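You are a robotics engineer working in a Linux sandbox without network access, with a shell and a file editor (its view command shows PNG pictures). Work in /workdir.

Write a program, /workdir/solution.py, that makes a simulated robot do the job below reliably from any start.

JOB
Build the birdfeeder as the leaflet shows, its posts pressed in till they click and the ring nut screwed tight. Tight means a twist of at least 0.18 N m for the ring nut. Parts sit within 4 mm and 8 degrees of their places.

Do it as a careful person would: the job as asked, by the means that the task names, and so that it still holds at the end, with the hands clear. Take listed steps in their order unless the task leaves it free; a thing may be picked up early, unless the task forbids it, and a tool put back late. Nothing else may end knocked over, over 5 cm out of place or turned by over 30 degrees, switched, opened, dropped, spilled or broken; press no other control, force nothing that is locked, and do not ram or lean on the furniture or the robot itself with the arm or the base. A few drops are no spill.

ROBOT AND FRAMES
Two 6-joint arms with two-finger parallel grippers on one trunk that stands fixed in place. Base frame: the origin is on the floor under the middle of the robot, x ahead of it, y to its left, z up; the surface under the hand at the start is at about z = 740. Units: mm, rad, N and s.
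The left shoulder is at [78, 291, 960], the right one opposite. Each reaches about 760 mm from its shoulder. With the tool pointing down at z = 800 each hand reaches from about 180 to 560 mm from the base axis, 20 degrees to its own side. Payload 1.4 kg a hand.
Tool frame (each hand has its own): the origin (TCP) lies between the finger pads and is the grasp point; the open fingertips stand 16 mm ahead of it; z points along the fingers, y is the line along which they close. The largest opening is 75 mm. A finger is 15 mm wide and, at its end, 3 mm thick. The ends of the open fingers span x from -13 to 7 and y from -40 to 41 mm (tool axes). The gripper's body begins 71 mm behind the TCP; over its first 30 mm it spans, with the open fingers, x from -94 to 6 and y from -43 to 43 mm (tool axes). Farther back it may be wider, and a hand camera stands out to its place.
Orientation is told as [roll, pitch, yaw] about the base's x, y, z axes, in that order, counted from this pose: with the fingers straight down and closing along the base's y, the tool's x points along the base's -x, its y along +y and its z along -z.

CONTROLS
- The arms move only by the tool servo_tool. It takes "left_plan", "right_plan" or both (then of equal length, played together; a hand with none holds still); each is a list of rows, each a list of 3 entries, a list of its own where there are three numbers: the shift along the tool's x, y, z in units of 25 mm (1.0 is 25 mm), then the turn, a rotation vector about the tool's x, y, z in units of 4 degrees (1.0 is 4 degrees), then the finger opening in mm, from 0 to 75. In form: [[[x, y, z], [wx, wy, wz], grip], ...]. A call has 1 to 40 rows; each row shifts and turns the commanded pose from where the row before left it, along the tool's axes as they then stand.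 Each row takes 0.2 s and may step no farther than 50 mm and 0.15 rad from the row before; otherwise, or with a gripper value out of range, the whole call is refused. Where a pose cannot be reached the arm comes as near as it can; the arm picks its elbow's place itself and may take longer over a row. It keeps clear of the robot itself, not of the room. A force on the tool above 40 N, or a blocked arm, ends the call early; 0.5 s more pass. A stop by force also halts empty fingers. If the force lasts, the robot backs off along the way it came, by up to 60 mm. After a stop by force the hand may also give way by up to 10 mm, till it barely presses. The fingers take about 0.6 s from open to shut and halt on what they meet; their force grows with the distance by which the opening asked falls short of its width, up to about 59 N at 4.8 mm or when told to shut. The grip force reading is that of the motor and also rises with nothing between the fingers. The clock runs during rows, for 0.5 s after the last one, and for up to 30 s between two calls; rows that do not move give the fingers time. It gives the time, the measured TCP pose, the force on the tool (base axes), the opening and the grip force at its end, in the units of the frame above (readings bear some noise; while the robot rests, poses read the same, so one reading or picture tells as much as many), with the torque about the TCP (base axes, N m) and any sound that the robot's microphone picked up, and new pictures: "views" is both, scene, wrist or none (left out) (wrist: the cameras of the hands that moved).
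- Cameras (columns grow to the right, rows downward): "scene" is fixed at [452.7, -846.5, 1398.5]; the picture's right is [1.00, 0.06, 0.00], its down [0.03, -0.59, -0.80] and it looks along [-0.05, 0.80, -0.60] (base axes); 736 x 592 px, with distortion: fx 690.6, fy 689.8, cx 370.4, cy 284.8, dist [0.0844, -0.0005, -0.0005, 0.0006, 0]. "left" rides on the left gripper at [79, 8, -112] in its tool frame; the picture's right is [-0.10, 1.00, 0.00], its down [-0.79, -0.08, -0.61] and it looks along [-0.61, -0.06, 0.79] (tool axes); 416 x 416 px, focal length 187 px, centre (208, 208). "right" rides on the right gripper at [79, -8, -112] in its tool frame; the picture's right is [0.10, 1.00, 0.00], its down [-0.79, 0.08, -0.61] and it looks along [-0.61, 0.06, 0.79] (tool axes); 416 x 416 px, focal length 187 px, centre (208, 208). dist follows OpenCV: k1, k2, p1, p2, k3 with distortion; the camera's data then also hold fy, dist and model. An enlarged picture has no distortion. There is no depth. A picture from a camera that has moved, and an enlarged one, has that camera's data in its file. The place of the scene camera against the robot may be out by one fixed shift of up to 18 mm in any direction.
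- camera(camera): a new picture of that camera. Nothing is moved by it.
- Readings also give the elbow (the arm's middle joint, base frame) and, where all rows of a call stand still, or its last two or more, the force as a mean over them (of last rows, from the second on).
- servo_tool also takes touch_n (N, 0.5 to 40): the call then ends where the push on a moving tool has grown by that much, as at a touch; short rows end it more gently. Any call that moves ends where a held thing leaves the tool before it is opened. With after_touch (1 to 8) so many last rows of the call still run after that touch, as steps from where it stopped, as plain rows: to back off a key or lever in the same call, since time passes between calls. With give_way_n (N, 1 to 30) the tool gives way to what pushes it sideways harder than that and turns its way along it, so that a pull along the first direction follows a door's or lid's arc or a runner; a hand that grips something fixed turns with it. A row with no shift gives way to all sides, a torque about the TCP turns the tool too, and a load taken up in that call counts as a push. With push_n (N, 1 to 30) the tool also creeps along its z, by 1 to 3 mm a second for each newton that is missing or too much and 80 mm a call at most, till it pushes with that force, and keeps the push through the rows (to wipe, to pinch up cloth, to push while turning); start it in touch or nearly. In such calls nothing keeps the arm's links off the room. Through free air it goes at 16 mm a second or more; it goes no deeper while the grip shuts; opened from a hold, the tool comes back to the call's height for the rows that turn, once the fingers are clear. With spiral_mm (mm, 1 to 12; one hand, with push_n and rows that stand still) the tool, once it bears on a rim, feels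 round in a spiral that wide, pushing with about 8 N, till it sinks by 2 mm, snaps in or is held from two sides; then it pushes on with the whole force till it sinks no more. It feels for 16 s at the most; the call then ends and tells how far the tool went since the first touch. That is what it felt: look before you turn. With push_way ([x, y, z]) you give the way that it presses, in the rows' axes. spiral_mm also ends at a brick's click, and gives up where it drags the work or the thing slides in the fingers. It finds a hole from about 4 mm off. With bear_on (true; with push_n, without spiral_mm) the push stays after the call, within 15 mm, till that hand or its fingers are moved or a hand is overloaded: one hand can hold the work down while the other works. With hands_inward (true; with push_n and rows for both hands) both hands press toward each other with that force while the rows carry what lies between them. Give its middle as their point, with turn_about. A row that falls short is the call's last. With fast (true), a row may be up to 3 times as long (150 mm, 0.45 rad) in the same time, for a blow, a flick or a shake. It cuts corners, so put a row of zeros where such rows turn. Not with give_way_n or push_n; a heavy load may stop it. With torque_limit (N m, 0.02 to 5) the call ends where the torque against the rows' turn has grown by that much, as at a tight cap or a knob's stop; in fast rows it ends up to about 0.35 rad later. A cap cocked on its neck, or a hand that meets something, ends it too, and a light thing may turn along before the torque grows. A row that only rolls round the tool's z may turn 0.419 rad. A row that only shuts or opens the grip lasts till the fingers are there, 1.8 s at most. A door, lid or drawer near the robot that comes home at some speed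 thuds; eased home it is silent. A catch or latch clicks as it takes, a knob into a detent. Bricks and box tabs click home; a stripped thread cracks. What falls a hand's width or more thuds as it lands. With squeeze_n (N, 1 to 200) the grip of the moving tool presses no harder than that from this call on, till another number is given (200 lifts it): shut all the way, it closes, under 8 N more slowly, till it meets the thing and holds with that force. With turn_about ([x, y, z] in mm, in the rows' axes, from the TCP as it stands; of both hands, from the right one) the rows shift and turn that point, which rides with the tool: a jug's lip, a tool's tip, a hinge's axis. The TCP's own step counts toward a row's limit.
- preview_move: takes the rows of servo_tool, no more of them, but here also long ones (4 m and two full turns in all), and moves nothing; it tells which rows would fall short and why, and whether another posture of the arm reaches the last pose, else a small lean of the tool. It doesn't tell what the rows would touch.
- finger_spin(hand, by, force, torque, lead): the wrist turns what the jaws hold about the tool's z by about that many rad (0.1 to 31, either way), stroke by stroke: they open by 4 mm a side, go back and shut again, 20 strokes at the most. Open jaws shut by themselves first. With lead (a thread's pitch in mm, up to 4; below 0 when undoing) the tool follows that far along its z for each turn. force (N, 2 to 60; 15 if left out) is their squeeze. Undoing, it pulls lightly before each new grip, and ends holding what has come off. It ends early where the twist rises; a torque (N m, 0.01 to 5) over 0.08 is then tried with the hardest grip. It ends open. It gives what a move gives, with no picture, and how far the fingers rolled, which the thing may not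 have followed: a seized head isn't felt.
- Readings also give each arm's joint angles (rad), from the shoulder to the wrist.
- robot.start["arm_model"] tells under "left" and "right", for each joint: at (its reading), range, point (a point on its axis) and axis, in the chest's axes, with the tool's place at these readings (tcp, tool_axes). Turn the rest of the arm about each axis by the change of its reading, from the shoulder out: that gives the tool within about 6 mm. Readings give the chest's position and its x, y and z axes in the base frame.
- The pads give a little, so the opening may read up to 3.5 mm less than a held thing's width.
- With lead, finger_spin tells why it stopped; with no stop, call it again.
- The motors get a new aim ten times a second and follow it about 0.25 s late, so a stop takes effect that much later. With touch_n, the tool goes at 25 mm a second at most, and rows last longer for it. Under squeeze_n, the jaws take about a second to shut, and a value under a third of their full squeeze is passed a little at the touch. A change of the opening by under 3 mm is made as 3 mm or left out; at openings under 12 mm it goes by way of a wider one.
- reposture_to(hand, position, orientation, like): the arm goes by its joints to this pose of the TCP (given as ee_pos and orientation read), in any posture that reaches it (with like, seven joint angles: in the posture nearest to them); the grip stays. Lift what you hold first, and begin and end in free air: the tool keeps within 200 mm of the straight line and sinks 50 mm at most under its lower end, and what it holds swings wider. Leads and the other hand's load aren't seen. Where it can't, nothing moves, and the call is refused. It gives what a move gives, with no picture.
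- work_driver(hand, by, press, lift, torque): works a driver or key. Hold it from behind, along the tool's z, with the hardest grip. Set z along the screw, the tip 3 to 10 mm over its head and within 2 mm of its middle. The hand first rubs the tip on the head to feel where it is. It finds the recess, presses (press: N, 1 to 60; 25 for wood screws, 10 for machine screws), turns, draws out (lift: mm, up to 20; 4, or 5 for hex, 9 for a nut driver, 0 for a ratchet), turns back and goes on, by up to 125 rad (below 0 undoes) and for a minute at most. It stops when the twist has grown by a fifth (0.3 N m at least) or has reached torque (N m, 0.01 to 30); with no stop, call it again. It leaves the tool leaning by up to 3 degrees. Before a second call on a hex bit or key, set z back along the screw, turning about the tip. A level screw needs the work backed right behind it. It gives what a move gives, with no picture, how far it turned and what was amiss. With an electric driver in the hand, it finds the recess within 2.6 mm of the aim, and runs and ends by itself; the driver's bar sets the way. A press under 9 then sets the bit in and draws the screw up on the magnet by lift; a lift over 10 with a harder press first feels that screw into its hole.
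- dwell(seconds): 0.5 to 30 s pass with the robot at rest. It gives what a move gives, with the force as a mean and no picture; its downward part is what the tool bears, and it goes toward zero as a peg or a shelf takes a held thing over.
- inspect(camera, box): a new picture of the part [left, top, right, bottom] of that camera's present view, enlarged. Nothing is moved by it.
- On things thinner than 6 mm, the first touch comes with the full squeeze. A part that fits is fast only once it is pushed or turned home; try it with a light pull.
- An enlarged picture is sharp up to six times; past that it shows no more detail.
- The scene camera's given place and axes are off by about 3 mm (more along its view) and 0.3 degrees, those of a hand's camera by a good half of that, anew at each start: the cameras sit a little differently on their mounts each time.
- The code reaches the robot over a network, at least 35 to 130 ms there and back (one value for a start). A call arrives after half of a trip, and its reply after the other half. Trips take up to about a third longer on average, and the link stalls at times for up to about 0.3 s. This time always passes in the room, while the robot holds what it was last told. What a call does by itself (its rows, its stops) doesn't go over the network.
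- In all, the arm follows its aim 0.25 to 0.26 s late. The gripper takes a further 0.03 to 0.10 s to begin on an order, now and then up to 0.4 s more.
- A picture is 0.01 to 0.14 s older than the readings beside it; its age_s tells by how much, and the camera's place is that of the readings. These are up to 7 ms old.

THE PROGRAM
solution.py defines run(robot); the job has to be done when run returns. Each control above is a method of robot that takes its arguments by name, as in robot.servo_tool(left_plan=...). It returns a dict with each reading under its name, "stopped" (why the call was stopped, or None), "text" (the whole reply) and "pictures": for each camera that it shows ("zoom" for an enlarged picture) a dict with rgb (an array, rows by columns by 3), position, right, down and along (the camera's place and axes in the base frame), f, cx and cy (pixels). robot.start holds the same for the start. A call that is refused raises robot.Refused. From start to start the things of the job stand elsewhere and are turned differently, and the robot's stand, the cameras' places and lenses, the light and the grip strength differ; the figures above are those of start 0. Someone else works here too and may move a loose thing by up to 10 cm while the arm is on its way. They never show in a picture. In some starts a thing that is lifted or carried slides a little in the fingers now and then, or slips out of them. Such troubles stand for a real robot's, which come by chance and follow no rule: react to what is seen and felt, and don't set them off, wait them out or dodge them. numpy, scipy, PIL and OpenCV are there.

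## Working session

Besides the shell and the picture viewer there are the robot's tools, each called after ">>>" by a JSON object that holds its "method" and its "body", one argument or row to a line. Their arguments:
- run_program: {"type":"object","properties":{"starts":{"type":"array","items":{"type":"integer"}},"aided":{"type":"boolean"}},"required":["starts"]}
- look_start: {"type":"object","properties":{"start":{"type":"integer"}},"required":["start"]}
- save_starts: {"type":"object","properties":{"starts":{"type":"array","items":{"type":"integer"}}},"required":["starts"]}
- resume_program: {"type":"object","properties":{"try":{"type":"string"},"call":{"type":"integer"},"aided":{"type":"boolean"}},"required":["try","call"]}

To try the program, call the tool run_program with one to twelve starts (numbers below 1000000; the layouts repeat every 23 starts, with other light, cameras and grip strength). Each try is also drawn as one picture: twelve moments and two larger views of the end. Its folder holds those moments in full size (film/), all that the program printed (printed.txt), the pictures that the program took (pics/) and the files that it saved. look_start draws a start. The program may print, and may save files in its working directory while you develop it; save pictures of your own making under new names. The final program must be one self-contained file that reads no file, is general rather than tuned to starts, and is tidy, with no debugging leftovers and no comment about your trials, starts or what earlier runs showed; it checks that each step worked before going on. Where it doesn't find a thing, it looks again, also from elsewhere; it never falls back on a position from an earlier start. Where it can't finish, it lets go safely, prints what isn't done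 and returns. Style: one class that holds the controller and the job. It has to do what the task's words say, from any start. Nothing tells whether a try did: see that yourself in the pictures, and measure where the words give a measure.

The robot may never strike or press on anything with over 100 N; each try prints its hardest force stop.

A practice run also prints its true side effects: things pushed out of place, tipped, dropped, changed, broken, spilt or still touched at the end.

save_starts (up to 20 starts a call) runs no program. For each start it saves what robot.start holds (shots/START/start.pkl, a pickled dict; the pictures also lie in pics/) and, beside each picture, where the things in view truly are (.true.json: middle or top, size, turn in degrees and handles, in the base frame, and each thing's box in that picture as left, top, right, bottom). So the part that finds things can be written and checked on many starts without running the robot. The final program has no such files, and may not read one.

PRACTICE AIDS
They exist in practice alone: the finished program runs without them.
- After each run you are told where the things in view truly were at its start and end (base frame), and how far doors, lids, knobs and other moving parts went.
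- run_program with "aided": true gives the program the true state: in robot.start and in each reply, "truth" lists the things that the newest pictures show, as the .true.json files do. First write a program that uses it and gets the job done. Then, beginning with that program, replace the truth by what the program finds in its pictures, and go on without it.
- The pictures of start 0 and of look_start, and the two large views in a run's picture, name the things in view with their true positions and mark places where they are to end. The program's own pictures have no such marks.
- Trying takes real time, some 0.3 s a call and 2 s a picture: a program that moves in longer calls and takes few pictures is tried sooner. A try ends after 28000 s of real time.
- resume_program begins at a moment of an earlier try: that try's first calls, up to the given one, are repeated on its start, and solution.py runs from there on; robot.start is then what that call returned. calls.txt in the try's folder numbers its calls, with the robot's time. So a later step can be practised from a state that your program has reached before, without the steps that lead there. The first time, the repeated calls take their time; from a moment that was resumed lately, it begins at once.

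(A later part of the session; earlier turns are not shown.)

```bash
cd /workdir; sed -n 140,276p src/b_models.py; cat dev/tail.py
```

```text
def perch_shape(half=52, thick=6, edge=4, bar=36.1, leg=3):
    core, end = thick - edge, half - thick
    pieces = [block(0, 0, bar - thick, bar + thick, end, core), block(0, 0, bar - core, bar + core, end, thick),
              block(0, 0, bar - 4.3, bar + 4.3, half - 2, 4.3), line((-end, 0, bar), (end, 0, bar), 30, edge, core)]
    for k in SIGNS:
        pieces += [lathe(35 * k, 0, 0, bar - thick, leg, leg, 9), circle(35 * k, 0, 0, leg, 10),
                   line((k * end, -core, bar), (k * end, core, bar), 3, edge, core),
                   line((k * end, 0, bar - core), (k * end, 0, bar + core), 3, edge, core)]
    return shape_of(*pieces)


def frame_shape(outer=59, inner=30.1, top=12):
    middle, half = (outer + inner) / 2, (outer - inner) / 2
    return shape_of(risers(0, 0, 0, top, outer, outer, 3),
                    *(square(0, 0, z, outer, 24) + square(0, 0, z, inner, 12) for z in (0.3, top)),
                    *(block(k * middle, 0, 0, top, half, outer) + block(0, k * middle, 0, top, outer, half)
                      for k in SIGNS),
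                    *(circle(45 * i, 45 * j, top, 5.5, 14) for i, j in CORNERS))


def roof_shape(half=85, brim=6, eaves=11, knob=14.9, neck=46.2, top=66.3):
    steps = [(z, half + (knob - half) * (z - eaves) / (neck - eaves)) for z in (eaves, 22, 34)]
    return shape_of(square(0, 0, brim, half, 30), square(0, 0, eaves, half, 30),
                    *(block(0, 0, brim, z, a, a) for z, a in steps), lathe(0, 0, eaves, neck, half, knob),
                    block(0, 0, 0, brim, 29, 29), lathe(0, 0, neck, top, knob, knob, 8),
                    circle(0, 0, top, knob, 30), circle(0, 0, top, 3.5, 16), circle(0, 0, neck, knob, 12))


def cup_shape(foot=16.9, heel=1.2, rim=20, top=25.95, ridge=18.5, crest=27.05):
    return shape_of(circle(0, 0, top, rim, 40), circle(0, 0, crest, ridge, 16), circle(0, 0, heel, foot, 30),
                    lathe(0, 0, heel, top, foot, rim, 10), lathe(0, 0, top, crest, rim, ridge),
                    lathe(0, 0, 0, heel, foot - 1.5, foot))


def barrel_pieces(radius=8.87, length=12.9):
    return [lathe(0, 0, 0, length, radius, radius, 8), lathe(0, 0, length, length + 4, radius, 6, 2),
            circle(0, 0, 0, radius, 28), circle(0, 0, length, radius, 12), circle(0, 0, 0, 3.9, 10)]


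def nut_shape(eye=EYE, ring=11.7, wire=3.3):
    pieces = barrel_pieces()
    for a in np.arange(32) * pi / 16:
        x, z = ring * cos(a), eye + ring * sin(a)
        pieces += [[('edges', (x, 0, z, -sin(a), 0, cos(a), wire, 0))]]
    for a in np.arange(12) * pi / 6:
        z = eye + ring * sin(a)
        pieces += [block(ring * cos(a), 0, z - 2, z + 2, 2, wire - 0.5)]
    return shape_of(*pieces)


def rack_shape(near=-233, far=26, half=135, top=RACK_TOP):
    corners = [(near, -half), (far, -half), (far, half), (near, half)]
    return shape_of(block((near + far) / 2, 0, 0, top, (far - near) / 2, half),
                    *(circle(x, y, top, 3.3, 6) for x in (-211, -161) for y in (-105, -35, 35, 105)),
                    *(line((*corners[k - 1], z), (*corners[k], z), 30) for k in range(4) for z in (0.5, top)))


def fingers_shape(opening):
    pieces = [block(-44, 0, -86, -62, 50, 46)]
    for k in SIGNS:
        tip, heel, root, crest, knee, top = ((x, k * (opening / 2 + y), z) for x, y, z in (
            (5.7, 0.2, 14.6), (-7.3, 0.2, 14.6), (-44.4, 2, -28.1),
            (5.7, 2.9, 13.6), (5.6, 7.6, -12.1), (5.6, 23.7, -50.1)))
        pieces += [line(tip, heel, 6), line(heel, root, 20), line(crest, knee, 14), line(knee, top, 20),
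                   line(tip, (*crest[:2], tip[2]), 3)]
    return shape_of(*pieces)


SHAPES = {
    'base': base_shape(), 'rack': rack_shape(), 'post': post_shape(), 'pane': pane_shape(),
    'perch': perch_shape(), 'frame': frame_shape(), 'roof': roof_shape(), 'nut': nut_shape(), 'cup': cup_shape(),
    'cone': shape_of(circle(0, 0, 0, 30, 40), circle(0, 0, 2.85, 30, 40), circle(0, 0, 42, 9, 24),
                     circle(0, 0, 42, 3.66, 16), lathe(0, 0, 0, 2.85, 30, 30),
                     lathe(0, 0, 2.85, 26, 30, 9, 10), lathe(0, 0, 26, 42, 9, 9, 8)),
    'washer': shape_of(circle(0, 0, 5, 13, 40), circle(0, 0, 0, 13, 40), circle(0, 0, 5, 3.54, 20),
                       lathe(0, 0, 0, 5, 13, 13, 2)),
}
BARREL = shape_of(*barrel_pieces())
CHEST = shape_of(block(0, 0, 770, 872, 168, 470), block(-60, 0, 870, 1900, 110, 90), block(0, 0, 1400, 1900, 200, 200),
                 *(lathe(60, 300 * k, 850, 1000, 75, 75) for k in SIGNS))
LEAFLET = shape_of(block(800, 0, TABLE, 880, 190, 350), block(830, 0, TABLE, 1020, 150, 350))
UNSEEN = {'base': shape_of(block(560, 0, TABLE, TABLE + ROD_TOP, 280, 280)),
          'rack': shape_of(block(550, 0, TABLE, TABLE + POST_TOP, 300, 700))}
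RACK_PLACES = {'post': [shift(0, y, 4) for y in (105, 35, -35, -105)],
               'pane': [shift(x, y, 4) @ about(2, pi / 2) for x in (-109, -57) for y in (62, -62)]}
FULL_RACK = joined(SHAPES['rack'], *((SHAPES[kind], place) for kind in RACK_PLACES for place in RACK_PLACES[kind]))

COUNTS = dict(base=1, rack=1, roof=1, frame=1, cone=1, cup=2, perch=4, washer=1, nut=1, post=4)
PAINTED = ('cone', 'cup', 'perch', 'roof')


def yaws(span, pitch):
    return about(2, radians(np.arange(0, span, pitch)))


def attitudes(kind):
    """The ways in which a loose thing may rest on the table, each with the turns that differ."""
    if kind == 'nut':
        rests = [shift(z=z) @ about(0, lean) @ about(2, roll) @ shift(z=-18) for z, lean, roll
                 in ((8.7, pi / 2, -0.5), (8.7, pi / 2, 0), (8.7, pi / 2, 0.5), (12.4, 1.36, pi / 2))]
        return [yaws(360, 15) @ rest for rest in rests] + [yaws(180, 30)]
    if kind == 'perch':
        return [yaws(180, 10)] + [yaws(180, 10) @ shift(z=6) @ about(0, 1.49 * k) @ shift(z=-36) for k in SIGNS]
    if kind == 'post':
        return [yaws(90, 15), yaws(360, 10) @ shift(z=8.85) @ about(0, pi / 2) @ shift(z=-68)]
    if kind == 'rack':
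        return [about(2, radians(np.arange(-30, 31, 6)))]
    return [yaws(90, 9) if kind in ('base', 'roof', 'frame') else yaws(1, 1)]


def rested(kind, where):
    """The pose raised or lowered till the thing rests on the table; the nut also tips till it lies lowest."""
    axis, pivot = unit(np.cross(where[:3, 2], (0, 0, 1))), carry(where, (0, 0, 16))
    poses = np.array([nudged(where, np.r_[0, 0, 0, axis * radians(angle)], pivot)
                      for angle in (range(-25, 26) if kind == 'nut' else [0])])
    lowest = carry(poses, np.vstack(hulls(SHAPES[kind])))[..., 2].min(1)
    return shift(z=TABLE - lowest.max()) @ poses[lowest.argmax()]


def underside(kind, where):
    """The height of the thing's lowest point."""
    return carry(where, np.vstack(hulls(SHAPES[kind])))[:, 2].min()


def raised(kind, where):
    """Whether the thing lies on something else than the table."""
    return underside(kind, where) > TABLE + 7


def fallen(thing):
    return thing.kind == 'perch' and thing.pose[2, 2] < 0.7


def within_reach(point):
    return 150 < point[0] < 800 and abs(point[1]) < 650



# ================= dev =================
import pickle, time, os, traceback, sys
np.set_printoptions(precision=2,suppress=True,linewidth=170)
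T0=time.time()
DEV=Record(b=None,proxy=None,views=[],moves=[])
def log(*a):
    with open('log.txt','a') as f: print('[%d %.0fs %.0fw]'%(DEV.proxy.n,DEV.b.reading['t'],time.time()-T0) if DEV.b else '',*a,file=f)
def draw(v,items,scale=1,obstacles=()):
    im=cv2.resize(v.rgb[...,::-1],None,fx=scale,fy=scale,interpolation=cv2.INTER_CUBIC)
    for sh,T in items:
        P,uv,n=samples(v,sh,T,obstacles)
        if not len(P): continue
        d,w=nearest_edges(v,uv,n,2)
        for p,dd,ww in zip((uv+0.5)*scale-0.5,d,w):
            cv2.circle(im,tuple(np.round(p*16).astype(int).tolist()),14,(255,255,0) if abs(dd)<1.2 and ww>0.2 else (255,0,255),-1,cv2.LINE_AA,4)
    return im
def ty(T):
    z=T[:3,2]; y=T[:3,1]; yaw=np.arctan2(-y[0],y[1]); return '%d/%d/%d'%(np.degrees(yaw),np.degrees(np.arctan2(z[0]*cos(yaw)+z[1]*sin(yaw),-z[2])),np.degrees(np.arcsin(y[2])))
def g6(a,b): 
    g=gap(a,b); return np.r_[g[:3],np.degrees(g[3:])]
def p6(T): return np.r_[T[:3,3],np.degrees(turn_of(T))].round(1)
class Proxy:
    def __init__(s,robot,n=0): s._r=robot; s.n=n; s.start=robot.start; s.Refused=robot.Refused; s.truth=robot.start.get('truth')
    def __getattr__(s,name):
        f=getattr(s._r,name)
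        def call(**k):
            s.n+=1; r=f(**k)
            if r.get('truth'): s.truth=r['truth']
            if name not in('inspect','camera'):
                extra=[l for l in r['text'].split('\n') if l.split(':')[0].strip() not in r and l.strip()]
                snd={k2:v for k2,v in r.items() if (not k2.startswith(('left','right','chest','t','pictures')) or 'reach' in k2 or 'slip' in k2 or 'slid' in k2) and v}
                snd={k2:v for k2,v in snd.items() if not k2.startswith(('stopped in','hardest','stops so'))}
                if snd or extra: log('   reply',str(snd)[:260],extra)
                DEV.moves.append(dict(n=s.n,name=name,k=k,aims=[a.aim for a in DEV.b.arms],r={a:b for a,b in r.items() if a not in('pictures','text','truth')}))
            return r
        return call
_fit=fit; _locate=locate
def locate(views,shape,start,spread,obstacles=(),*a,**k):
    r=_locate(views,shape,start,spread,obstacles,*a,**k); kind=([n for n,s in SHAPES.items() if np.allclose(s.low,shape.low)]+['barrel' if shape is BARREL else 'capped' if shape is CAPPED_CROWN else 'crown'])[0]; who=sys._getframe(1).f_code.co_name
    if sys._getframe(2).f_code.co_name=='confirm' and who=='<genexpr>': who='confirm'
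    if who not in('<genexpr>','<listcomp>'):
        log('  fit',who,kind,'q%.2f'%r.quality,r.count,g6(start,r.pose)); [keep(v,kind,shape,r,obstacles,who,i) for i,v in enumerate(views)]
    return r
def keep(v,kind,shape,r,obstacles,who,i=0):
    os.makedirs('v',exist_ok=True); name='v/%04d_%s_%s_%d'%(DEV.proxy.n,who,kind,i)
    while os.path.exists(name+'.jpg'): name+='b'
    cv2.imwrite(name+'.jpg',draw(v,[(shape,r.pose)],1,obstacles))
    pickle.dump(dict(png=cv2.imencode('.png',v.rgb)[1],f=v.f,centre=v.centre,camera=v.camera,balls=v.balls,pose=r.pose,quality=r.quality,count=r.count,kind=kind,things=[(t.kind,t.pose) for t in DEV.b.things if t.grip is None],obstacles=[([n for n,s in SHAPES.items() if s is o][0],w) for o,w in obstacles if any(s is o for s in SHAPES.values())]),open(name+'.pkl','wb'))
def checkpoint(tag=''):
    b=DEV.b; os.makedirs('state',exist_ok=True); log('CHECKPOINT',tag)
    pickle.dump(({k:v for k,v in b.__dict__.items() if k not in('robot','reading')},{k:v for k,v in b.reading.items() if k!='pictures'},DEV.proxy.start),open('state/%d.pkl'%DEV.proxy.n,'wb'))
    pickle.dump(DEV.moves,open('moves.pkl','wb'))
    print(DEV.proxy.n,b.reading['t'],*b.reading['left_ee_pos'],*b.reading['right_ee_pos'],file=open('state/index.txt','a'))
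def begin(robot):
    DEV.proxy=Proxy(robot)
    if robot.start['t']>0.01:
        def far(l):
            v=[float(x) for x in l.split()[1:]]; return abs(v[0]-robot.start['t'])+norm(np.r_[robot.start['left_ee_pos'],robot.start['right_ee_pos']]-v[1:])
        import glob
        _,folder,n=min(((far(l),f.split('/')[3],l.split()[0]) for f in sorted(glob.glob('/workdir/runs/*/state/index.txt'))[::-1] for l in open(f)),key=lambda x:x[0])
        state,reading,start=pickle.load(open('/workdir/runs/%s/state/%s.pkl'%(folder,n),'rb'))
        b=Builder.__new__(Builder); b.__dict__.update(state); b.robot=DEV.proxy; b.reading={**reading,**{k:v for k,v in robot.start.items() if k in reading}}; DEV.proxy.start=start; DEV.proxy.n=int(n); DEV.b=b
        [t.__dict__.setdefault('takes',0) for t in b.things]
        log('resumed',folder,n,reading['t'],[g6(pose(reading[a.name+'_ee_pos']),pose(b.reading[a.name+'_ee_pos']))[:3] for a in b.arms])
        return b,True
    DEV.b=Builder(DEV.proxy); return DEV.b,False
def wrap(name,after=None):
    f=getattr(Builder,name)
    def g(self,*a,**k):
        log(name,*[getattr(x,'name',None) or getattr(x,'kind',None) or (x if isinstance(x,(str,int,float)) or (isinstance(x,list) and len(x) and isinstance(x[0],str)) else p6(x) if getattr(x,'shape',0)==(4,4) else '') for x in a])
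        try: r=f(self,*a,**k)
        except RuntimeError as e: log(name,'RAISED',e); raise
        if after: after(self,r,*a)
        return r
    setattr(Builder,name,g)
_identify=Builder.identify
def identify(self,arm,kind,rough):
    got=[]; global fit; f=fit
    def spy(*a,**k): r=_fit(*a,**k); got.append((r,a[0][0])); return r
    fit=spy
    try: r=_identify(self,arm,kind,rough)
    finally: fit=f
    if got:
        x,v=max(got,key=lambda g:g[0].count*g[0].quality**2+1000*hasattr(g[0],'score')); keep(v,kind,FULL_RACK if kind=='rack' else SHAPES[kind],x,self.standing(),'id')
        log('  identify',kind,'OK' if r else 'no','s%.2f/%.2f q%.2f'%(rough[0].score,getattr(x,'score',-1),x.quality),x.count,p6(x.pose))
    else: log('  identify',kind,'nothing',p6(rough[0].pose))
    return r
Builder.identify=identify
for name in ('scan','search','calibrate','refind'): wrap(name)
NO_REFIND=True

def after_plan(b,r,*a):
    if r.value==-np.inf: return log('  no plan')
    log('  plan',r.arm.name,'v%.1f'%r.value,r.thing.pose[:2,3],ty(r.thing.pose@r.pick),'->',r.place[:2,3],ty(b.base.pose@r.place@r.grip),'rel',r.release,'grip',r.grip[:3,3])
wrap('plan',after_plan)
wrap('grasp',lambda b,r,p:log('  held',b.width(p.arm),g6(inv(p.grip),inv(p.thing.grip))))
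wrap('line_up',lambda b,r,p:log('  offset',b.offset(p)))

def st(b,p,tag):
    arm=p.arm
    log(tag,b.offset(p),'rot',g6(b.goal(p,0),b.tool(arm))[3:],'F',b.reading[arm.name+'_contact_force'],'lag',(arm.aim-arm.read)[:3,3],'w',b.width(arm))
def spy(name):
    f=getattr(Builder,name)
    def g(self,arm,*a,**k):
        r=f(self,arm,*a,**k); p=getattr(self,'p',None)
        if p and p.arm is arm and arm.load is p.thing and norm(self.offset(p)[:2])<30: st(self,p,'    '+name+'<'+sys._getframe(1).f_code.co_name)
        return r
    setattr(Builder,name,g)
for name in ('creep','glide','step'): spy(name)
for name in ('enter','lower','press','let_go','set_down'): wrap(name,lambda b,r,*p:log('  ->',r))
wrap('watch',lambda b,r,p,g:log('  NO EYE',len(g)) if p.eye is None else log('  eye',(b.base.pose@p.eye)[:3,3]-(b.base.pose@p.place)[:3,3],ty(b.tool(b.other(p.arm)))))
wrap('measure_load',lambda b,r,p:st(b,p,'  seen %s'%r))
```

```bash
cd /workdir; grep -n "install perch" runs/062_start20/log.txt | cut -c1-100; awk -F'[][ ]' '$2>=780 && $2<=880' runs/062_start20/log.txt | grep -v "  step<\|glide<" | cut -c1-210 | head -110
```

```text
864:[672 994s 1698w] install perch
940:[719 1047s 1798w] install perch
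1008:[761 1096s 1885w] install perch
1054:[791 1138s 1963w] install perch
1068:[806 1156s 1984w] install perch
1106:[854 1228s 2090w] install perch
[780 1129s 1936w] measure_load 
[781 1129s 1937w]   fit fit_feeder base q0.85 125 [ 0.71 -1.17  0.05  0.03  0.01 -0.18]
[782 1129s 1938w]   fit fit_feeder base q0.88 98 [ 0.03 -0.03  0.2   0.    0.    0.01]
[782 1129s 1941w]   seen None [-1.86  0.52 24.64] rot [0.15 0.2  0.39] F [-1.6, -1.0, 0.9] lag [-0.79  0.79  0.64] w 10.8
[782 1129s 1941w]   offset [-1.86  0.52 24.64]
[782 1129s 1941w] CHECKPOINT lined perch
[782 1129s 1941w] enter 
[783 1132s 1946w] measure_load 
[784 1132s 1947w]   fit fit_feeder base q0.88 106 [-0.51  0.44  0.47 -0.    0.02 -0.01]
[785 1132s 1948w]   fit fit_feeder base q0.87 82 [ 0.16 -0.04  0.23  0.    0.    0.01]
[785 1132s 1948w]   seen None [-0.44 -0.57 15.6 ] rot [0.3  0.17 0.36] F [3.4, 3.0, -0.5] lag [-0.07  0.07  2.36] w 10.8
[786 1134s 1951w]   -> None
[786 1134s 1951w] lower 
[787 1135s 1955w]   -> None
[787 1135s 1955w] let_go 
[790 1138s 1962w]   -> None
[790 1138s 1962w] confirm 
[791 1138s 1963w]   fit confirm perch q0.89 68 [ 0.28  0.63  0.29  0.02 -0.12  0.2 ]
[791 1138s 1963w]   fit confirm perch q0.88 67 [ 0.27  0.96  0.34  0.55 -0.13  0.21]
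[791 1138s 1963w]   -> None
[791 1138s 1963w] CHECKPOINT placed perch
[791 1138s 1963w] install perch
[791 1138s 1963w] search ['base', 'rack', 'perch'] 
[791 1138s 1963w] plan   perch
[791 1138s 1963w]   plan right v7.0 [ 593.33 -272.16] -76/45/0 -> [  -0. -107.] 89/44/0 rel 0.0 grip [-35.56   0.03  44.26]
[791 1138s 1963w] take 
[792 1143s 1967w] grasp 
[794 1147s 1970w]   fit measure perch q1.00 65 [ 2.75 -0.58 -0.54 -0.01 -0.16 -0.08]
[797 1149s 1973w]   fit measure perch q0.90 82 [-1.59 -0.06  0.1  -0.01  0.02 -0.19]
[802 1154s 1978w]   held 10.8 [-0.94  0.   -1.39 -0.    0.    0.  ]
[804 1155s 1982w]    reply {'stopped': 'stopped in row 2 (right hand): the held thing left the tool; the commanded pose is now the measured one'} []
[804 1156s 1982w] take RAISED the perch did not come up with the hand
[804 1156s 1982w] install RAISED the perch did not come up with the hand
[804 1156s 1982w] CHECKPOINT trouble
[806 1156s 1984w] TROUBLE the perch did not come up with the hand []
[806 1156s 1984w] install perch
[806 1156s 1984w] find_base left
[808 1160s 1988w]   fit find_base base q0.83 1087 [-0.39  0.85 -0.11  0.17 -0.09  0.19]
[808 1160s 1988w]   -> None
[808 1160s 1988w] search ['base', 'rack', 'perch'] 
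[810 1167s 1993w] scan right ['perch']
[812 1167s 1999w]   identify perch no s0.54/0.52 q0.76 61 [ 535.3 -307.6  741.1   67.1   62.7   68.1]
[813 1167s 2003w]   identify perch no s0.47/0.47 q0.39 50 [ 695.2 -110.3  759.9  -82.8    0.1    2.9]
[814 1167s 2005w]   identify perch no s0.43/0.49 q0.33 33 [ 697.8 -110.7  762.1  -84.6   -3.6   -1.6]
[815 1175s 2007w] scan right ['perch']
[817 1175s 2012w]   identify perch no s0.62/0.58 q0.75 63 [ 534.6 -308.9  741.1   67.1   62.6   68. ]
[818 1175s 2015w]   identify perch no s0.43/0.42 q0.38 47 [ 690.6 -118.6  761.8    6.   118.   128.1]
[819 1175s 2017w]   identify perch no s0.33/0.33 q0.30 36 [718.2 -16.8 738.1   0.9  -0.7  88.2]
[820 1181s 2019w] scan right ['perch']
[822 1181s 2024w]   identify perch OK s0.62/0.61 q0.72 63 [ 534.9 -308.4  742.4   67.5   62.7   68.1]
[822 1181s 2024w] plan   perch
[822 1181s 2024w]   no plan
[822 1181s 2025w] plan  
[822 1181s 2025w]   no plan
[822 1181s 2025w] plan  
[822 1181s 2025w]   plan right v26.5 [ 534.92 -308.42] -94/11/0 -> [ -42.34 -113.89] 0/69/85 rel 0.0 grip [16.56 11.87 37.01]
[822 1181s 2025w] take 
[822 1181s 2025w] grasp 
[824 1188s 2031w]   fit measure perch q0.76 73 [ 0.25 -6.92 -2.28  0.2   1.67  0.12]
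[827 1192s 2035w]   fit measure perch q0.74 72 [ 0.87  3.41 -2.48  0.37  0.3  -0.02]
[829 1194s 2039w]   fit measure perch q0.77 75 [ 0.83  6.14 -2.66  0.24  0.94  0.28]
[831 1197s 2042w]   fit measure perch q0.73 73 [ 1.98  1.83 -2.28  0.26  0.22  0.13]
[833 1199s 2046w]   fit measure perch q0.75 74 [ 0.15 -3.73 -2.48  0.57 -0.62  0.1 ]
[838 1205s 2051w]   held 10.8 [ 0.26  0.   -0.49  0.   -0.    0.  ]
[840 1207s 2055w] hand_over 
[841 1214s 2065w] plan   perch
[841 1214s 2066w]   plan left v11.7 [312.65  63.54] 0/35/0 -> [  -0. -107.] -90/35/0 rel 0.0 grip [-36.09   0.03  45.1 ]
[841 1214s 2066w] grasp 
[843 1218s 2072w]   fit measure perch q0.89 58 [-3.3  -1.25 -0.49 -1.75  3.28  0.66]
[846 1220s 2076w]   fit measure perch q0.81 64 [ 6.8   0.89  1.01 -0.49  0.27  0.4 ]
[848 1222s 2079w]   fit measure perch q0.88 67 [ 0.39  0.49 -0.63  1.19 -0.5  -0.19]
[852 1226s 2085w]   held 11.2 [ 1.57 -0.   -0.51 -0.   -0.    0.  ]
[854 1228s 2090w] CHECKPOINT placed perch
[854 1228s 2090w] install perch
[854 1228s 2090w] redirect   perch
[854 1228s 2090w]   -> True
[854 1228s 2090w] line_up 
[854 1228s 2090w] line_up 
[857 1238s 2106w]   fit fit_feeder base q0.81 167 [-0.47 -2.6  -0.58 -0.39  0.18 -0.4 ]
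[857 1238s 2106w] watch  
[859 1242s 2113w]   fit fit_feeder base q0.87 425 [ 1.2   1.73  1.17  0.28 -0.18  0.3 ]
[859 1242s 2113w]   eye [-250.19 -150.4   247.39] 31/37/0
[859 1242s 2113w] measure_load 
[860 1242s 2114w]   fit fit_feeder base q0.89 118 [-0.06  0.31  0.23 -0.   -0.    0.05]
[861 1242s 2120w]   fit fit_feeder base q0.89 220 [-0.07  0.05  0.26  0.03 -0.01  0.  ]
[861 1242s 2124w]   seen None [-10.6    2.66  33.42] rot [ 3.28 -0.03  0.27] F [-1.5, 0.9, 0.6] lag [-3.52 -0.23  1.67] w 10.8
[862 1249s 2130w] measure_load 
[863 1249s 2131w]   fit fit_feeder base q0.92 105 [-0.41  0.14 -0.4   0.01  0.02  0.07]
[864 1249s 2137w]   fit fit_feeder base q0.90 189 [ 0.04  0.1   0.21  0.02 -0.01 -0.01]
[864 1249s 2142w]   seen None [ 4.54  2.34 27.02] rot [-4.33 -0.54  0.06] F [0.8, 0.1, 0.6] lag [-4.41  0.5   1.4 ] w 10.8
[864 1249s 2142w]   offset [ 4.54  2.34 27.02]
[864 1249s 2142w] CHECKPOINT lined perch
[864 1249s 2142w] enter 
[865 1256s 2149w] measure_load 
[866 1256s 2150w]   fit fit_feeder base q0.93 103 [ 0.44  0.42  0.13 -0.01 -0.01  0.09]
[867 1256s 2151w]   fit fit_feeder base q0.90 137 [-0.02 -0.05  0.11  0.01 -0.02 -0.05]
[867 1256s 2155w]   seen None [ 1.3  -1.95 17.64] rot [-1.96  0.2   0.41] F [-3.2, 3.5, 0.8] lag [-3.09  0.1   0.96] w 10.8
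[868 1263s 2164w] measure_load 
[869 1263s 2165w]   fit fit_feeder base q0.94 99 [-0.15 -0.15  0.16 -0.01 -0.01  0.03]
[870 1263s 2166w]   fit fit_feeder base q0.91 142 [-0.02 -0.12  0.04 -0.01 -0.01 -0.03]
[870 1263s 2173w]   seen None [ 0.7  -1.32 18.68] rot [-0.37  0.27  0.4 ] F [-0.1, 0.1, 1.8] lag [-2.41  1.15  0.52] w 10.8
[871 1269s 2181w] measure_load 
[872 1269s 2182w]   fit fit_feeder base q0.89 91 [ 0.22 -0.03 -0.02 -0.   -0.   -0.03]
[873 1269s 2184w]   fit fit_feeder base q0.93 145 [-0.02 -0.07 -0.07 -0.01 -0.    0.  ]
[873 1269s 2190w]   seen None [ 0.6  -0.8  18.05] rot [ 0.02  0.36 -0.02] F [0.6, 0.8, 0.9] lag [-2.19  1.77  0.97] w 10.8
[874 1275s 2198w] measure_load 
[875 1275s 2199w]   fit fit_feeder base q0.92 97 [-0.03  0.36 -0.08 -0.   -0.   -0.03]
[876 1275s 2201w]   fit fit_feeder base q0.94 145 [-0.02 -0.06 -0.07 -0.01 -0.   -0.  ]
[876 1275s 2205w]   seen None [ 0.35 -1.32 18.3 ] rot [-0.03  0.06 -0.03] F [-0.8, 0.5, 1.6] lag [-1.01  1.17  0.32] w 10.8
[877 1281s 2213w] measure_load 
```

View /workdir/runs/062_start20/film.png

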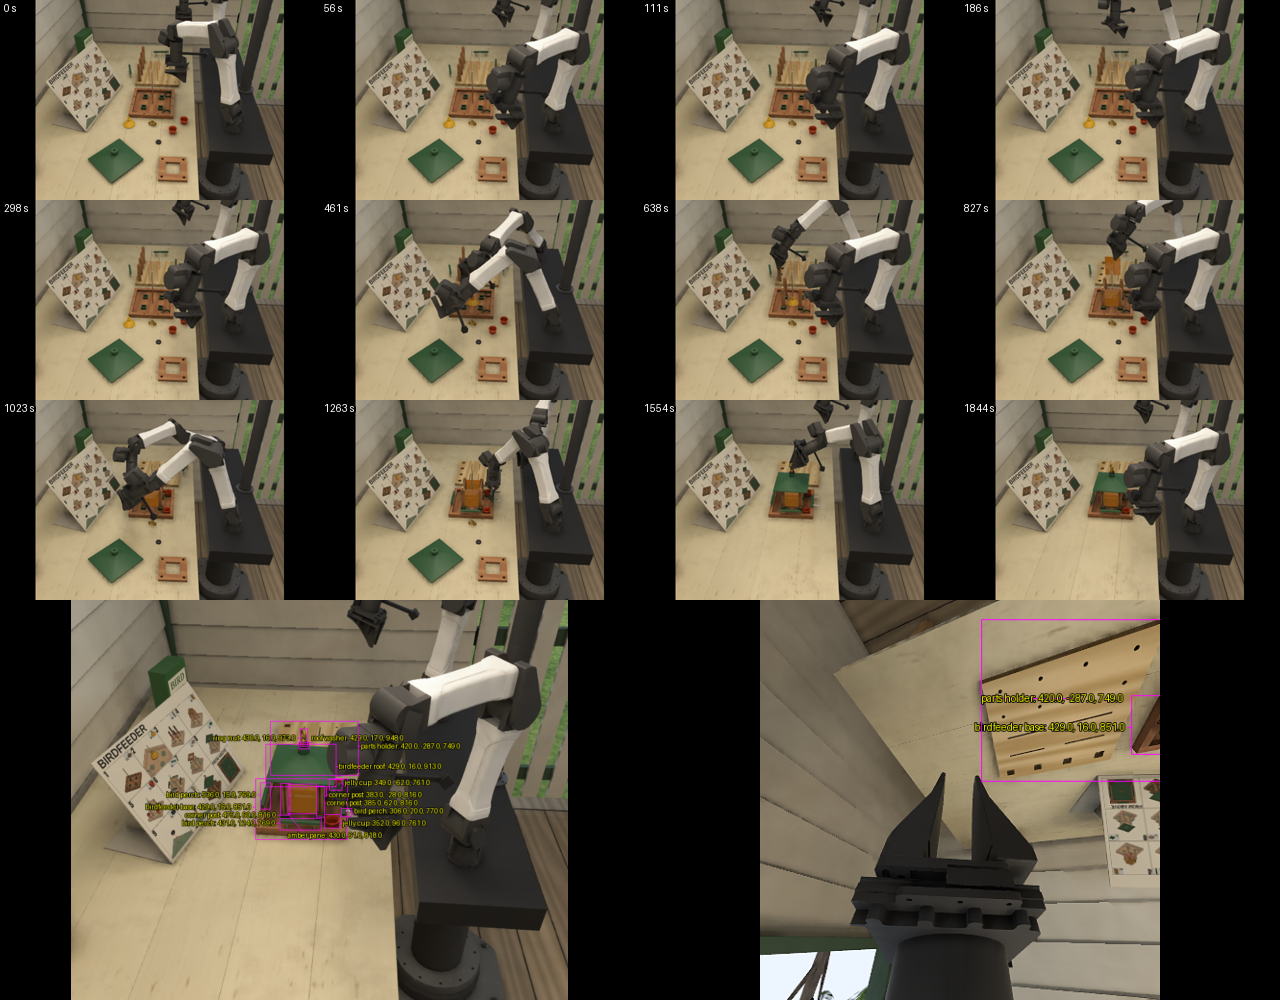

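```bash
cd /workdir; awk -F'[][ ]' '$2>=877 && $2<=925' runs/062_start20/log.txt | grep -v "fit_feeder\|measure_load" | cut -c1-190 | head -60; ls runs/062_start20/v | awk -F_ '$1>=876 && $1<=915' | grep jpg
```

```text
[877 1281s 2213w]     step<enter [-0.68 -1.55 19.4 ] rot [-0.02 -0.02 -0.01] F [-0.1, -0.1, 1.2] lag [ 0.28  0.37 -1.02] w 10.8
[879 1281s 2215w]   seen None [-0.11 -1.09 19.38] rot [ 0.15  0.19 -0.21] F [-0.1, -0.1, 1.2] lag [-1.09  0.87 -0.52] w 10.8
[880 1284s 2218w]     glide<enter [-0.95 -2.21  7.96] rot [ 0.11  0.12 -0.08] F [0.2, 0.0, 1.0] lag [0.08 0.17 0.5 ] w 10.8
[880 1284s 2218w]   -> None
[880 1284s 2218w] lower 
[881 1285s 2220w]     glide<lower [-1.19 -2.54 -1.34] rot [ 0.11  0.12 -0.2 ] F [0.1, 0.2, 1.9] lag [ 0.49 -0.09 -0.11] w 10.8
[881 1285s 2220w]   -> None
[881 1285s 2220w] let_go 
[884 1288s 2225w]   -> None
[884 1288s 2225w] confirm 
[885 1288s 2225w]   fit confirm perch q0.94 66 [ 2.38 -0.3   3.22 -0.1  -0.12 -0.1 ]
[885 1288s 2225w]   fit confirm perch q0.99 72 [ 1.28 -6.28  7.06 -3.93  1.96  0.12]
[885 1288s 2225w]   -> None
[885 1288s 2225w] CHECKPOINT placed perch
[885 1288s 2225w] install frame
[885 1288s 2225w] search ['base', 'rack', 'frame'] 
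[885 1288s 2225w] plan   frame
[885 1288s 2225w]   plan left v9.7 [302.5  448.97] 91/45/0 -> [0. 0.] -90/45/0 rel 0.0 grip [ 44.5  -20.28  17.26]
[885 1288s 2225w] take 
[886 1293s 2229w] grasp 
[888 1301s 2236w]   fit measure frame q1.00 251 [ 1.45  0.4   0.26  0.4   0.02 -0.01]
[891 1303s 2239w]   fit measure frame q0.98 239 [ 0.06 -0.57 -0.36  0.03  0.03 -0.13]
[895 1307s 2243w]   held 27.9 [-0.22  0.   -1.4  -0.    0.    0.  ]
[897 1309s 2247w] line_up 
[897 1309s 2247w] line_up 
[899 1318s 2261w] watch  
[901 1321s 2267w]   eye [-213.36 -140.16   72.78] 1/61/0
[903 1321s 2270w]   seen None [ -0.54   1.41 106.83] rot [ 0.62  0.41 -0.22] F [-0.7, 0.4, -0.3] lag [-0.74 -0.1   2.02] w 27.9
[904 1325s 2274w]     glide<step [-1.42 -1.77 28.42] rot [ 0.03 -0.1   0.26] F [0.4, -0.1, 0.1] lag [ 1.18 -1.56  1.12] w 27.9
[905 1326s 2275w]     step<line_up [-1.26 -1.   20.12] rot [ 0.03 -0.1   0.26] F [0.3, -0.3, 1.4] lag [ 0.48 -1.26  1.42] w 27.9
[907 1326s 2279w]   seen None [-0.08 -0.18 19.15] rot [ 0.11 -0.11  0.28] F [0.3, -0.3, 1.4] lag [-0.97 -0.31  1.64] w 27.9
[907 1326s 2279w]   offset [-0.08 -0.18 19.15]
[907 1326s 2279w] CHECKPOINT lined frame
[907 1326s 2279w] enter 
[908 1328s 2281w]     step<enter [-1.78 -2.16 13.9 ] rot [ 0.14 -0.13  0.41] F [-0.3, -0.5, 1.8] lag [ 1.32 -1.79  0.61] w 27.9
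[910 1328s 2284w]   seen None [-0.4  -0.93 13.45] rot [ 0.07 -0.05  0.32] F [-0.3, -0.5, 1.8] lag [-0.06 -0.96  0.9 ] w 27.9
[911 1330s 2286w]     step<enter [-0.03 -1.11 13.42] rot [-0.06 -0.22  0.21] F [0.1, 0.0, 0.4] lag [ 0.95 -0.82  0.59] w 27.9
[913 1330s 2289w]   seen None [ 0.39  0.24 12.68] rot [-0.03 -0.18  0.18] F [0.1, 0.0, 0.4] lag [-0.22  0.    1.15] w 27.9
[914 1330s 2293w]    reply {'stopped': "stopped in row 2 (left hand): the force on the tool changed by as much as was asked; the commanded pose now lies on the row's line, as far along as th
[914 1332s 2293w]     glide<enter [ 0.33 -0.53  8.85] rot [-0.65  0.22  0.08] F [-2.2, 2.2, -0.5] lag [ 0.45 -0.22  0.  ] w 27.9
[917 1334s 2298w]   seen None [-0.07 -0.09 14.27] rot [-0.51  0.22  0.19] F [-0.2, -0.6, 0.6] lag [ 0.21 -0.2  -0.64] w 27.9
[918 1335s 2301w]     glide<enter [-1.11 -1.82  2.94] rot [-0.56  0.14  0.19] F [-0.5, 0.9, 1.1] lag [ 2.05 -1.12  0.32] w 27.9
[918 1335s 2301w]   -> None
[918 1335s 2301w] lower 
[919 1336s 2304w]     glide<lower [-0.94 -0.55  0.66] rot [-0.79 -0.02  0.23] F [2.1, 0.9, 7.6] lag [ 0.78 -0.97 -2.1 ] w 27.9
[919 1336s 2304w]   -> None
[919 1336s 2304w] let_go 
[922 1341s 2310w]   -> None
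[922 1341s 2310w] confirm 
[923 1341s 2311w]   fit confirm frame q0.98 197 [ 0.22  0.06  0.11 -0.02 -0.03  0.2 ]
[923 1341s 2311w]   fit confirm frame q0.98 197 [ 0.23  0.05  0.1  -0.02 -0.06  0.24]
[923 1341s 2311w]   -> None
[923 1341s 2311w] CHECKPOINT placed frame
[923 1341s 2311w] install roof
[923 1341s 2311w] search ['base', 'rack', 'roof'] 
[923 1341s 2311w] plan   roof
[923 1341s 2311w]   plan left v11.0 [553.35 413.58] 17/35/0 -> [0. 0.] -30/34/0 rel 0.0 grip [-2.82  1.68 64.62]
[923 1341s 2311w] take 
[924 1345s 2315w] grasp 
0876_fit_feeder_base_0.jpg
0878_fit_feeder_base_0.jpg
0879_fit_feeder_base_0.jpg
0885_confirm_perch_0.jpg
0885_confirm_perch_0b.jpg
0888_measure_frame_0.jpg
0891_measure_frame_0.jpg
0899_fit_feeder_base_0.jpg
0901_fit_feeder_base_0.jpg
0902_fit_feeder_base_0.jpg
0903_fit_feeder_base_0.jpg
0906_fit_feeder_base_0.jpg
0907_fit_feeder_base_0.jpg
0909_fit_feeder_base_0.jpg
0910_fit_feeder_base_0.jpg
0912_fit_feeder_base_0.jpg
0913_fit_feeder_base_0.jpg
```

```bash
cd /workdir; cat mm.py; python3 mm.py '062_start20/v/0878*jpg' '062_start20/v/0879*jpg' '062_start20/v/0885*jpg' '062_start20/v/0901*jpg' '062_start20/v/0903*jpg'
```

```text
import cv2,numpy as np,glob,sys
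fs=[f for p in sys.argv[1:] for f in sorted(glob.glob('runs/'+p))][:12]; s=560 if len(fs)<5 else 440 if len(fs)<7 else 360; c=2 if len(fs)in(2,4) else 3 if len(fs)<7 else 4
ims=[cv2.resize(cv2.imread(f),(s,s),interpolation=cv2.INTER_CUBIC) for f in fs]
for im,f in zip(ims,fs): cv2.putText(im,f.split('/')[-1][:-4],(3,12),0,0.42,(0,255,0))
c=min(c,len(ims)); ims+=[ims[0]*0]*(-len(ims)%c); cv2.imwrite('pics/a.png',np.vstack([np.hstack(ims[i:i+c]) for i in range(0,len(ims),c)])); print(len(fs),'ok')
6 ok
```

View /workdir/pics/a.png

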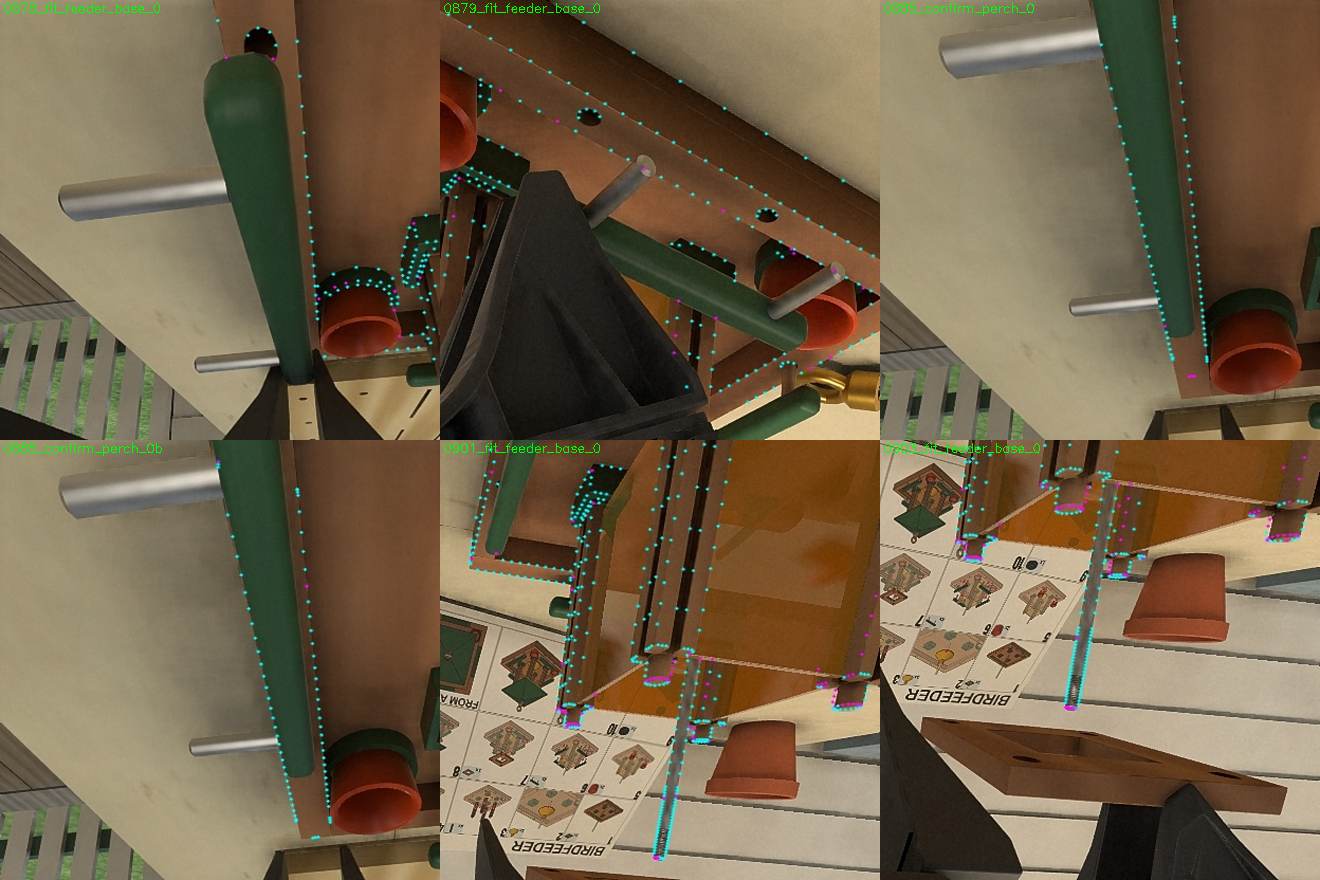

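```bash
cd /workdir; python3 mm.py '062_start20/v/0797*jpg' '062_start20/v/0812*jpg' '062_start20/v/0822*jpg' '062_start20/v/0824*jpg' '062_start20/v/0833*jpg' '062_start20/v/0843*jpg' '062_start20/v/0848*jpg' '062_start20/v/0860*jpg' '062_start20/v/0861*jpg'
```

```text
9 ok
```

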